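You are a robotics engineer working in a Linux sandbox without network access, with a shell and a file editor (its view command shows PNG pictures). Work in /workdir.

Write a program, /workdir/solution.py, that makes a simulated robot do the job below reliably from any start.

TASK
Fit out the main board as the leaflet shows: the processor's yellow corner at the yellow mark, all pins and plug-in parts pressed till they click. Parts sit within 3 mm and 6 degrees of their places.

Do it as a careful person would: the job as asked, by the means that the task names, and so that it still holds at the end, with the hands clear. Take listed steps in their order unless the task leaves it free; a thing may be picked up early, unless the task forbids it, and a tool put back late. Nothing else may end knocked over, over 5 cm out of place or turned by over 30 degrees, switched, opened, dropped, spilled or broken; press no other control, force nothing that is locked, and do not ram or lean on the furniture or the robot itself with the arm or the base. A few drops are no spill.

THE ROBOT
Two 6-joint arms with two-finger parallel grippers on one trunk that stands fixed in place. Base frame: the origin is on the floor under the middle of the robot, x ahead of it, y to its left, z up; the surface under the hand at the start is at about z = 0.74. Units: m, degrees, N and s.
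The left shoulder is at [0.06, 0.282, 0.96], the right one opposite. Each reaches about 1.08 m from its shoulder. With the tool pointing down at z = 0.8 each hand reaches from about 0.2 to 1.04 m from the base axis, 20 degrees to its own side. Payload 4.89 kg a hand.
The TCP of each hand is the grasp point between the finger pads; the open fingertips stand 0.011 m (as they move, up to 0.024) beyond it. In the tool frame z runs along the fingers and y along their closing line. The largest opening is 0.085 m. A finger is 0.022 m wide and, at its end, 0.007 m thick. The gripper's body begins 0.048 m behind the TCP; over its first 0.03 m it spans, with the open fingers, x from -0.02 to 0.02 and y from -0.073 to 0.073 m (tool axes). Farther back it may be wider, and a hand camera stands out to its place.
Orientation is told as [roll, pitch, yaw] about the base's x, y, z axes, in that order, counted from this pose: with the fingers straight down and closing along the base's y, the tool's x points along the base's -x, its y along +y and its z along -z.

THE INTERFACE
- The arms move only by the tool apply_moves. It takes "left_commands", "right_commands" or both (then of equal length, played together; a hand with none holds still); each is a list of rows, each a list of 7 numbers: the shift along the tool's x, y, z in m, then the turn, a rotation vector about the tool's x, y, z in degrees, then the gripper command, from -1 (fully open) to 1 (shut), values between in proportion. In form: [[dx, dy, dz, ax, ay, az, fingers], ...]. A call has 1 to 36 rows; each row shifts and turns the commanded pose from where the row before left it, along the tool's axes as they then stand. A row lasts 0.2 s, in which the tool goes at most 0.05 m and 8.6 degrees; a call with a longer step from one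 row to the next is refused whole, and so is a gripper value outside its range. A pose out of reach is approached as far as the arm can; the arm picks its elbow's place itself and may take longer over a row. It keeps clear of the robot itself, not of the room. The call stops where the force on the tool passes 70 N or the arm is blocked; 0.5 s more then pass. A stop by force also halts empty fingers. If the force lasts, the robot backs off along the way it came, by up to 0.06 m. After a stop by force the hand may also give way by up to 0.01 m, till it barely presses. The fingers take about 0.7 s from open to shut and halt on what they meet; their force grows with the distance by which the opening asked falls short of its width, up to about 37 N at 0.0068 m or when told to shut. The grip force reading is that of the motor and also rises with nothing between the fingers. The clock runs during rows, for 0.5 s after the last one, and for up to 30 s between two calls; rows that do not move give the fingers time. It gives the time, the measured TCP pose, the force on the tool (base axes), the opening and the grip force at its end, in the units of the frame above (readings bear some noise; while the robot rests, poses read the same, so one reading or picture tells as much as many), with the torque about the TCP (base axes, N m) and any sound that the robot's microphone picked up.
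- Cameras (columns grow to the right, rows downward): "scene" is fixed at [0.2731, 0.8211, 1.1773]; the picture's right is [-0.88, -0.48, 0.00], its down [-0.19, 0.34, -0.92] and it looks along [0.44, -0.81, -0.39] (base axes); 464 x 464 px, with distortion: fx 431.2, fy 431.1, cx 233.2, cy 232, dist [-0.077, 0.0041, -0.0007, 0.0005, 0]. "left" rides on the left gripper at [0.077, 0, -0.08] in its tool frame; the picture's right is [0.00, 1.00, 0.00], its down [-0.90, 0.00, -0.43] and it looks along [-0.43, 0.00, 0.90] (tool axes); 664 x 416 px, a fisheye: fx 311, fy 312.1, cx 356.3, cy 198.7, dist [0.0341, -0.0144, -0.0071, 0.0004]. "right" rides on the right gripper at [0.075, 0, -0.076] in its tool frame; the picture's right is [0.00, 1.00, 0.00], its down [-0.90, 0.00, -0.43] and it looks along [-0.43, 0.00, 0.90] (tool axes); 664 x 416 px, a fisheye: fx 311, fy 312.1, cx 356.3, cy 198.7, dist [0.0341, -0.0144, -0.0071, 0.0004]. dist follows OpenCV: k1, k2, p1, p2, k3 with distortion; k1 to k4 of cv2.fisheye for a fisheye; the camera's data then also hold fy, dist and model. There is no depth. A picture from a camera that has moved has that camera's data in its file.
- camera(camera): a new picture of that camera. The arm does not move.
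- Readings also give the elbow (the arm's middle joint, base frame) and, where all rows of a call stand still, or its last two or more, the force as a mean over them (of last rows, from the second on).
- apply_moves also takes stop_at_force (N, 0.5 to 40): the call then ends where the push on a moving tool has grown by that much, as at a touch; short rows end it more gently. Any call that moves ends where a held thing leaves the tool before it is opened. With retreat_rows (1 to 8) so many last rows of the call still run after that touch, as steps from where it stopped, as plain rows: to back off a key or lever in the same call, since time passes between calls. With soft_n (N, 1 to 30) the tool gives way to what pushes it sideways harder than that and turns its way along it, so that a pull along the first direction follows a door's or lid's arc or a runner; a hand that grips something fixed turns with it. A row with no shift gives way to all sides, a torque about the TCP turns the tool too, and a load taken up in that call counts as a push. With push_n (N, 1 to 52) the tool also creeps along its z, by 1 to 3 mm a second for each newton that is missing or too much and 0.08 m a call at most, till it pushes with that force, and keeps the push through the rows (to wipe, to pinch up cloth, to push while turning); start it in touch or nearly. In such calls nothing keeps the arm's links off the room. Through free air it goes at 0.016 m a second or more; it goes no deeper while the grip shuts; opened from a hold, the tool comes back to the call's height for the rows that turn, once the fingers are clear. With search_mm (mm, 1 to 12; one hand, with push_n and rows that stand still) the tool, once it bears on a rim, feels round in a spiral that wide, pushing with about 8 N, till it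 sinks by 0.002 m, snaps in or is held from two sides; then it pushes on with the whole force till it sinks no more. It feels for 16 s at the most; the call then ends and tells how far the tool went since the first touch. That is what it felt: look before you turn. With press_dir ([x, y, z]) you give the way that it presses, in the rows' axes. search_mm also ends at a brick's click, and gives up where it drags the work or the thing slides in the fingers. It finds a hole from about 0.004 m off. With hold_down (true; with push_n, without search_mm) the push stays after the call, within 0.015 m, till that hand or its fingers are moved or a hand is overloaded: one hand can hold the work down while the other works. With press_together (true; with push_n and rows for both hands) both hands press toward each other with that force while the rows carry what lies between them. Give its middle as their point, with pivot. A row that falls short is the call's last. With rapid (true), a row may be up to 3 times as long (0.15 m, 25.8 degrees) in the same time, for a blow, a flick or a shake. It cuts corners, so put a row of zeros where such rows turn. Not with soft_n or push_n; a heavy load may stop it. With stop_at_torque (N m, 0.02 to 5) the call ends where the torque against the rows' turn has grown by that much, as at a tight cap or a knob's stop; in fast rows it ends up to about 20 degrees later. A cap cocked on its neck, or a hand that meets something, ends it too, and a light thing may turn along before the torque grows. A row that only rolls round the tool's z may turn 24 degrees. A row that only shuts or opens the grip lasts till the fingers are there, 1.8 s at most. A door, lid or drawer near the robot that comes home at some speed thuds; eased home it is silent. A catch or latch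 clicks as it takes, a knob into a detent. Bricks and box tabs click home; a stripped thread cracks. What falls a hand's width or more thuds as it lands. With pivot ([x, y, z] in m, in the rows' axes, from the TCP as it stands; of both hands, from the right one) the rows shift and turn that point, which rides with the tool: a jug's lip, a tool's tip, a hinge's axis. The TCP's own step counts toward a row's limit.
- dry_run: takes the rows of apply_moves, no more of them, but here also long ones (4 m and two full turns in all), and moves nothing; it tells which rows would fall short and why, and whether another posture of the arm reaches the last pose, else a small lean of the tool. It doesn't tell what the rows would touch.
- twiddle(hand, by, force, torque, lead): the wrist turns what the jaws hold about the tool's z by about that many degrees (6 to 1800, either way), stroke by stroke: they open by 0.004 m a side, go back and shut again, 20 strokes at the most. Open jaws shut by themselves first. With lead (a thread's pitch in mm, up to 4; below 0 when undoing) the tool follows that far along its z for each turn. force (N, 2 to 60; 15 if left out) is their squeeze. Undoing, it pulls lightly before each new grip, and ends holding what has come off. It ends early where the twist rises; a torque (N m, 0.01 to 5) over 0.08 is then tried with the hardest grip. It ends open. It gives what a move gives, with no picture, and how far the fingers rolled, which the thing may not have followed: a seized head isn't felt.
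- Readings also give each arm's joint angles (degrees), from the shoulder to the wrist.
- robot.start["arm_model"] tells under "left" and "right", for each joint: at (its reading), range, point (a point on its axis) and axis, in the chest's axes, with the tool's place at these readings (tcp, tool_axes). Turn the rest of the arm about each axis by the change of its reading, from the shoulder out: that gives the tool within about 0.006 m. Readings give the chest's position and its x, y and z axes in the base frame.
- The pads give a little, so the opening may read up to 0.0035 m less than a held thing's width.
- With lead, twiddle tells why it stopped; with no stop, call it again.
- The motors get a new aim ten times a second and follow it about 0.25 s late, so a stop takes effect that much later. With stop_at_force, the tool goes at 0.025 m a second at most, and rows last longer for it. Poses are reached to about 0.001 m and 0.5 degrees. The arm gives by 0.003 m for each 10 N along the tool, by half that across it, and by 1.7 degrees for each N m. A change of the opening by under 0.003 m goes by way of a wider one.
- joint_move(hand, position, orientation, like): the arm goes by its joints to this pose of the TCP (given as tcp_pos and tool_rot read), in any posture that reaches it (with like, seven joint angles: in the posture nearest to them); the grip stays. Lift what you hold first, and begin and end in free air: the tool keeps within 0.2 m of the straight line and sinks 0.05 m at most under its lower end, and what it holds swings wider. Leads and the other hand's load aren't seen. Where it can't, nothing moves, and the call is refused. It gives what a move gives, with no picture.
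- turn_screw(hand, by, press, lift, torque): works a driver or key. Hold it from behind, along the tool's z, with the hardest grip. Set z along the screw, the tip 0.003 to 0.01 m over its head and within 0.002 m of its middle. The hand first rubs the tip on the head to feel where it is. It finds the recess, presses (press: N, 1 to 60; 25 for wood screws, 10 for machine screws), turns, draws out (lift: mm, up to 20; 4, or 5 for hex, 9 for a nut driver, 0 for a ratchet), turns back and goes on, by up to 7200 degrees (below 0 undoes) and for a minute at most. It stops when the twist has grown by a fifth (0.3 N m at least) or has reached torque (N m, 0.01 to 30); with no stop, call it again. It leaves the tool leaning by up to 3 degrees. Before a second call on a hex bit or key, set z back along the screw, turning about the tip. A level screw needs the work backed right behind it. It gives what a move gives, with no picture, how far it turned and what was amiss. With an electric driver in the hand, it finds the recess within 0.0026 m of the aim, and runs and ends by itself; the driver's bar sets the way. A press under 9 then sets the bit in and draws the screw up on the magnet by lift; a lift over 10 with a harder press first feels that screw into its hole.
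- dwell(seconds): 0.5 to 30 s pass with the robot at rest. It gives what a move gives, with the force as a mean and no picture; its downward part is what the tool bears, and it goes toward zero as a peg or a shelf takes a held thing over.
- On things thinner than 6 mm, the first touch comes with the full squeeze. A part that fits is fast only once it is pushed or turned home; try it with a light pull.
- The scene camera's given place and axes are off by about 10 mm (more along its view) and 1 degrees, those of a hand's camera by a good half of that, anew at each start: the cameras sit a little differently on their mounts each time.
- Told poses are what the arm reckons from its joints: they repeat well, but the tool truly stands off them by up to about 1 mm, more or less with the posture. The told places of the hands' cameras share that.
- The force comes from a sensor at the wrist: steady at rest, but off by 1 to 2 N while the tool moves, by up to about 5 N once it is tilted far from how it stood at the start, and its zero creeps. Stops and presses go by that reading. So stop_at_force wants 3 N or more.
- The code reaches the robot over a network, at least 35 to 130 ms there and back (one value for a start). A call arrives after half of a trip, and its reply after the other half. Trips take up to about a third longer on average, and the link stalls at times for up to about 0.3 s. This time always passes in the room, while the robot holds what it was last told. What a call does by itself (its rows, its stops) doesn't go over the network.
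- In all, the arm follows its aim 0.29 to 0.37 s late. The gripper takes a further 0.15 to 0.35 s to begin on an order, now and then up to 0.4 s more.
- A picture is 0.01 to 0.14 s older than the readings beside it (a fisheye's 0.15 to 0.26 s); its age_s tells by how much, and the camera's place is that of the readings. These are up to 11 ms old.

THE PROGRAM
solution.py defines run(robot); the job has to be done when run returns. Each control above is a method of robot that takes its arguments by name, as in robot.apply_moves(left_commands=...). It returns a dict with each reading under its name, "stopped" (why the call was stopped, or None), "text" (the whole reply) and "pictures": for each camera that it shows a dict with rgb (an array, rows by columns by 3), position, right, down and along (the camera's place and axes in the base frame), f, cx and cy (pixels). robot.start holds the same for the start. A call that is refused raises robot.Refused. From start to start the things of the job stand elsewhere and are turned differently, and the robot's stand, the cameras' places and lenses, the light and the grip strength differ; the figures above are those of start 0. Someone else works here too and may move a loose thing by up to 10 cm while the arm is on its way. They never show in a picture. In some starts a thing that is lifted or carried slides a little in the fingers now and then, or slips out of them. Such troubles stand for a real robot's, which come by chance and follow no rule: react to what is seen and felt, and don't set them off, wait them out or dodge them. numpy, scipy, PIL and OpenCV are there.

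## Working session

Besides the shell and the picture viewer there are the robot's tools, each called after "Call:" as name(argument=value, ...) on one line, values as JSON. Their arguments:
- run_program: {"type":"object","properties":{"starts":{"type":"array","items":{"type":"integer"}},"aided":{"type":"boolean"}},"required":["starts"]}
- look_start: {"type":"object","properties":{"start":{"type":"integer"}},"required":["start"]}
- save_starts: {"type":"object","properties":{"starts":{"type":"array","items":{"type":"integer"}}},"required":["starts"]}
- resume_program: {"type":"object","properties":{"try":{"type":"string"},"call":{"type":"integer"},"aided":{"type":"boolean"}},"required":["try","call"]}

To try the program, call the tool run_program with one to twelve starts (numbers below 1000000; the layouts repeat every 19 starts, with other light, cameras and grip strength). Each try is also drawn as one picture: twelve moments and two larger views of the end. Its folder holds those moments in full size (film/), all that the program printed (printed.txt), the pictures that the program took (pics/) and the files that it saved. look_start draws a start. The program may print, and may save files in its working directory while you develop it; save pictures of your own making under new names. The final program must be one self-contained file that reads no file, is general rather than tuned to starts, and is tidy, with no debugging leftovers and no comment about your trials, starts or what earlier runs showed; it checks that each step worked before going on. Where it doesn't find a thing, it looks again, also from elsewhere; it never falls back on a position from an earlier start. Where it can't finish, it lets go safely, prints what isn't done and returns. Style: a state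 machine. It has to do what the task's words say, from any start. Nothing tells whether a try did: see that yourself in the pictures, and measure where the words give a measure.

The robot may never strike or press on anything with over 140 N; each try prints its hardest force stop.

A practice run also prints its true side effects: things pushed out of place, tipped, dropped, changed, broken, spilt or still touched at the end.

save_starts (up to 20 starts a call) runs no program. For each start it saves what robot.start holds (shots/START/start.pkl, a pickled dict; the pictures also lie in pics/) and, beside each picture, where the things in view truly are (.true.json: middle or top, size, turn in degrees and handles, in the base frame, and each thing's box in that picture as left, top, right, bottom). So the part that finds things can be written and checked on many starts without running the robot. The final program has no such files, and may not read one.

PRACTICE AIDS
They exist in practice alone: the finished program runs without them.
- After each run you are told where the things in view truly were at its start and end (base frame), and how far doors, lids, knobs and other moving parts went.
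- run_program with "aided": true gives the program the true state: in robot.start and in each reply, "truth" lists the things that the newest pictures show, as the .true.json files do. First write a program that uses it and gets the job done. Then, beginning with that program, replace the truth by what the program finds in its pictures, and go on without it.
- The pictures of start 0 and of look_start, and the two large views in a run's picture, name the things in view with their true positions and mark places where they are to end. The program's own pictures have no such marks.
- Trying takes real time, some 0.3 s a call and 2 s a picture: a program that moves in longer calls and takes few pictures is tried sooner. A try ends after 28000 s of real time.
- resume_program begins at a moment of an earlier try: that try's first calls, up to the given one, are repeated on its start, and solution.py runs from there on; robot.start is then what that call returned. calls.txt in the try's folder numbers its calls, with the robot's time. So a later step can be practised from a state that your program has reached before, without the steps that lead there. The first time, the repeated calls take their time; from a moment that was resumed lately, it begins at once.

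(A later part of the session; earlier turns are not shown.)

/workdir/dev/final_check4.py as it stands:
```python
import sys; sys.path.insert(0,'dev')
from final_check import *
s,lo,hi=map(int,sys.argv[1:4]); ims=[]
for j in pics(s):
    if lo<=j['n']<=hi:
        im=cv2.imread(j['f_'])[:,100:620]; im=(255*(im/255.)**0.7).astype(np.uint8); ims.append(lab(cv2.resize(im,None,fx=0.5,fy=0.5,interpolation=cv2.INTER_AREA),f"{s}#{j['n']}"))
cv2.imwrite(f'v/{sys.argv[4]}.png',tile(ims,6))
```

View /workdir/v/a.png

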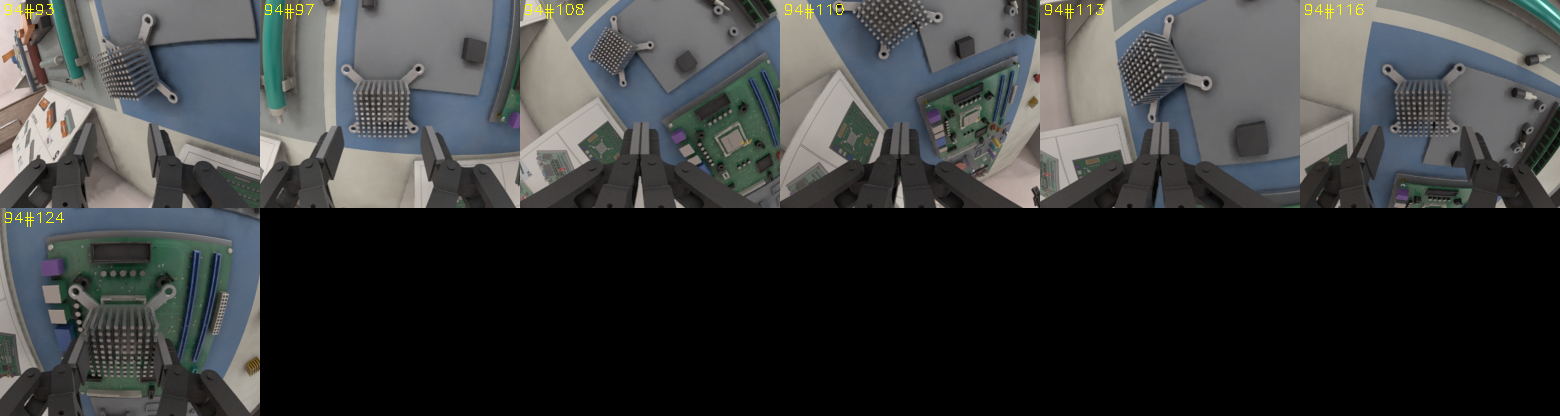

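View /workdir/v/b.png

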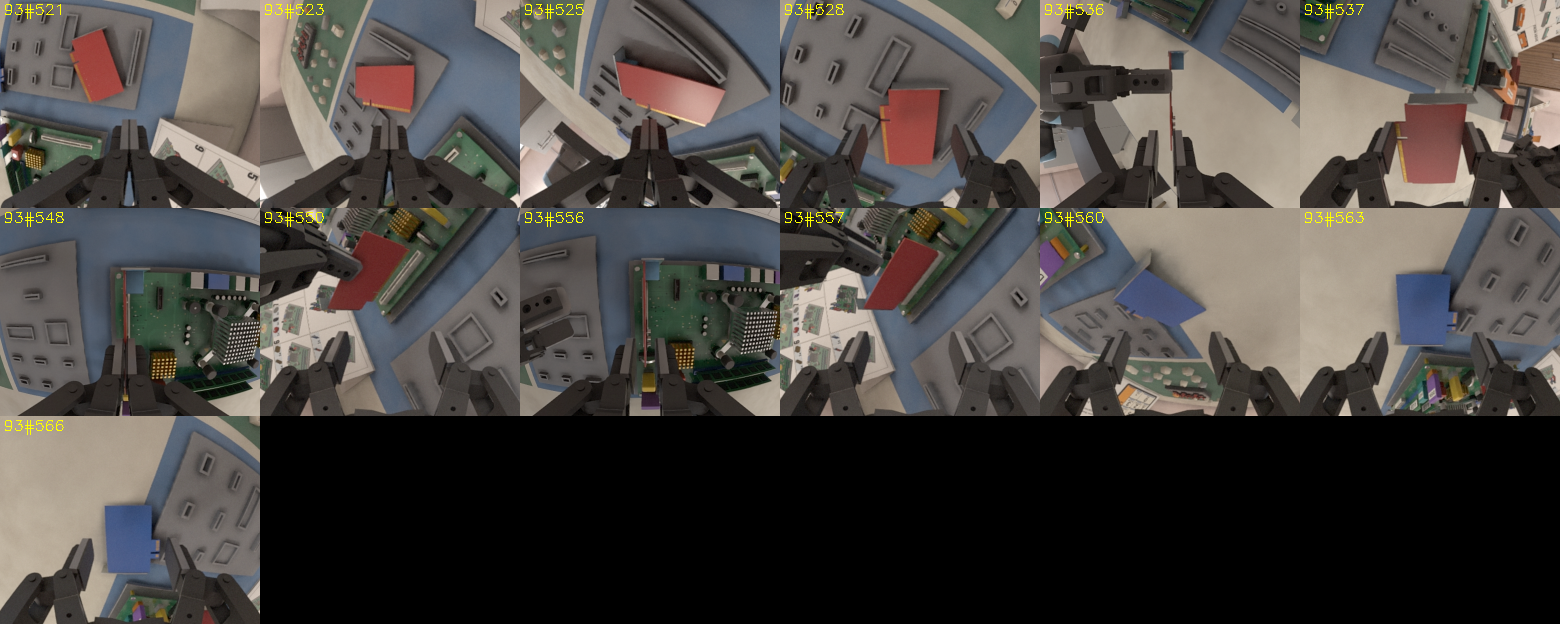

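```bash
cd /workdir; python3 dev/final_check4.py 94 174 246 a; sed -n 2490,2515p solution.py; md5sum solution.py runs/030_start88/solution.py
```

```text
        if task.plan is None or task.plan.grip["cost"] > bearable and not part.base:
            return State.NUDGE
        new = part.pose @ task.plan.grip["tool"]
        settled_on = distance_between(new, goal) < 0.012 and angle_between(new, goal) < 17
        return State.PICK if settled_on or task.rounds > 2 else State.APPROACH

    def pick(self):
        task, rig, part, hand, grip = self.task, self.rig, self.task.part, self.task.plan.hand, self.task.plan.grip
        tool, opening = part.pose @ grip["tool"], grip["width"] + 2 * grip["gap"]
        goal, before = lifted(tool, grip["shortfall"]), backed(tool, grip["depth"] + 0.02)
        self.pilot.spread(hand, opening)
        if distance_between(hand.pose, before) > 0.025 or angle_between(hand.pose, before) > 20:
            self.pilot.travel(hand, before)
        rig.ease(hand, before)
        task.spoilt.append(tool)
        hand.exit, holder, unloaded = before, part.base, hand.weight
        if rig.feel(hand, [goal], 5) > min(2.5 * MM + grip["depth"] / 10, 4 * MM):
            raise Setback(f"the fingers met something on their way to the {task.kind.name}")
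        if grip["cover"] - grip["shortfall"] < 3.5 * MM:
            growth = finger_reach(grip["width"]) - finger_reach(hand.opening)
            rig.feel(hand, [backed(goal, -growth - 2 * MM)], 4, step=1.5 * MM)
            rig.play(hand, [backed(hand.pose, growth + 0.2 * MM)])
        self.grasp(hand, grip, tool)
        task.rested, gripped = tool @ inverse(grip["tool"]), hand.pose
        hand.exit = lifted(gripped, 0.016)
        rig.play(hand, [hand.exit], rest=3, step=0.004)
455b41c76f3522bedf175cc4eb37efcc  solution.py
455b41c76f3522bedf175cc4eb37efcc  runs/030_start88/solution.py
```

View /workdir/v/a.png

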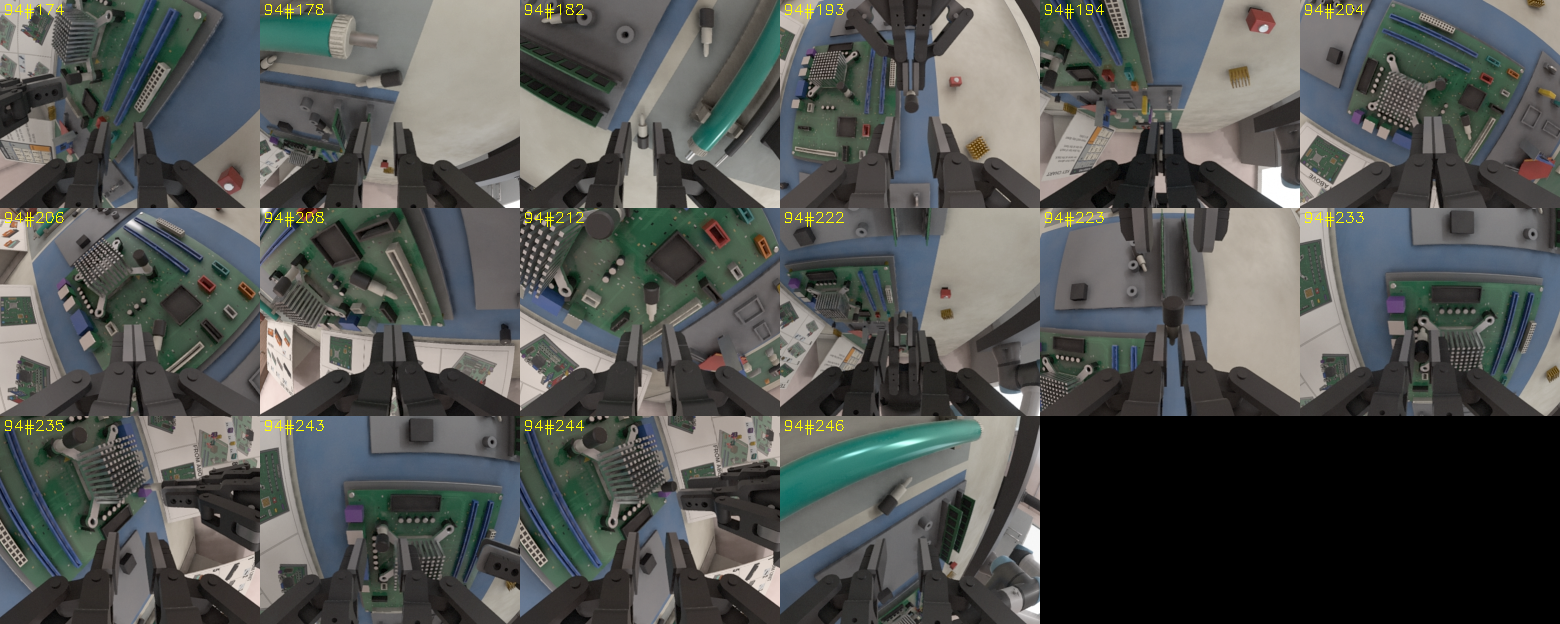

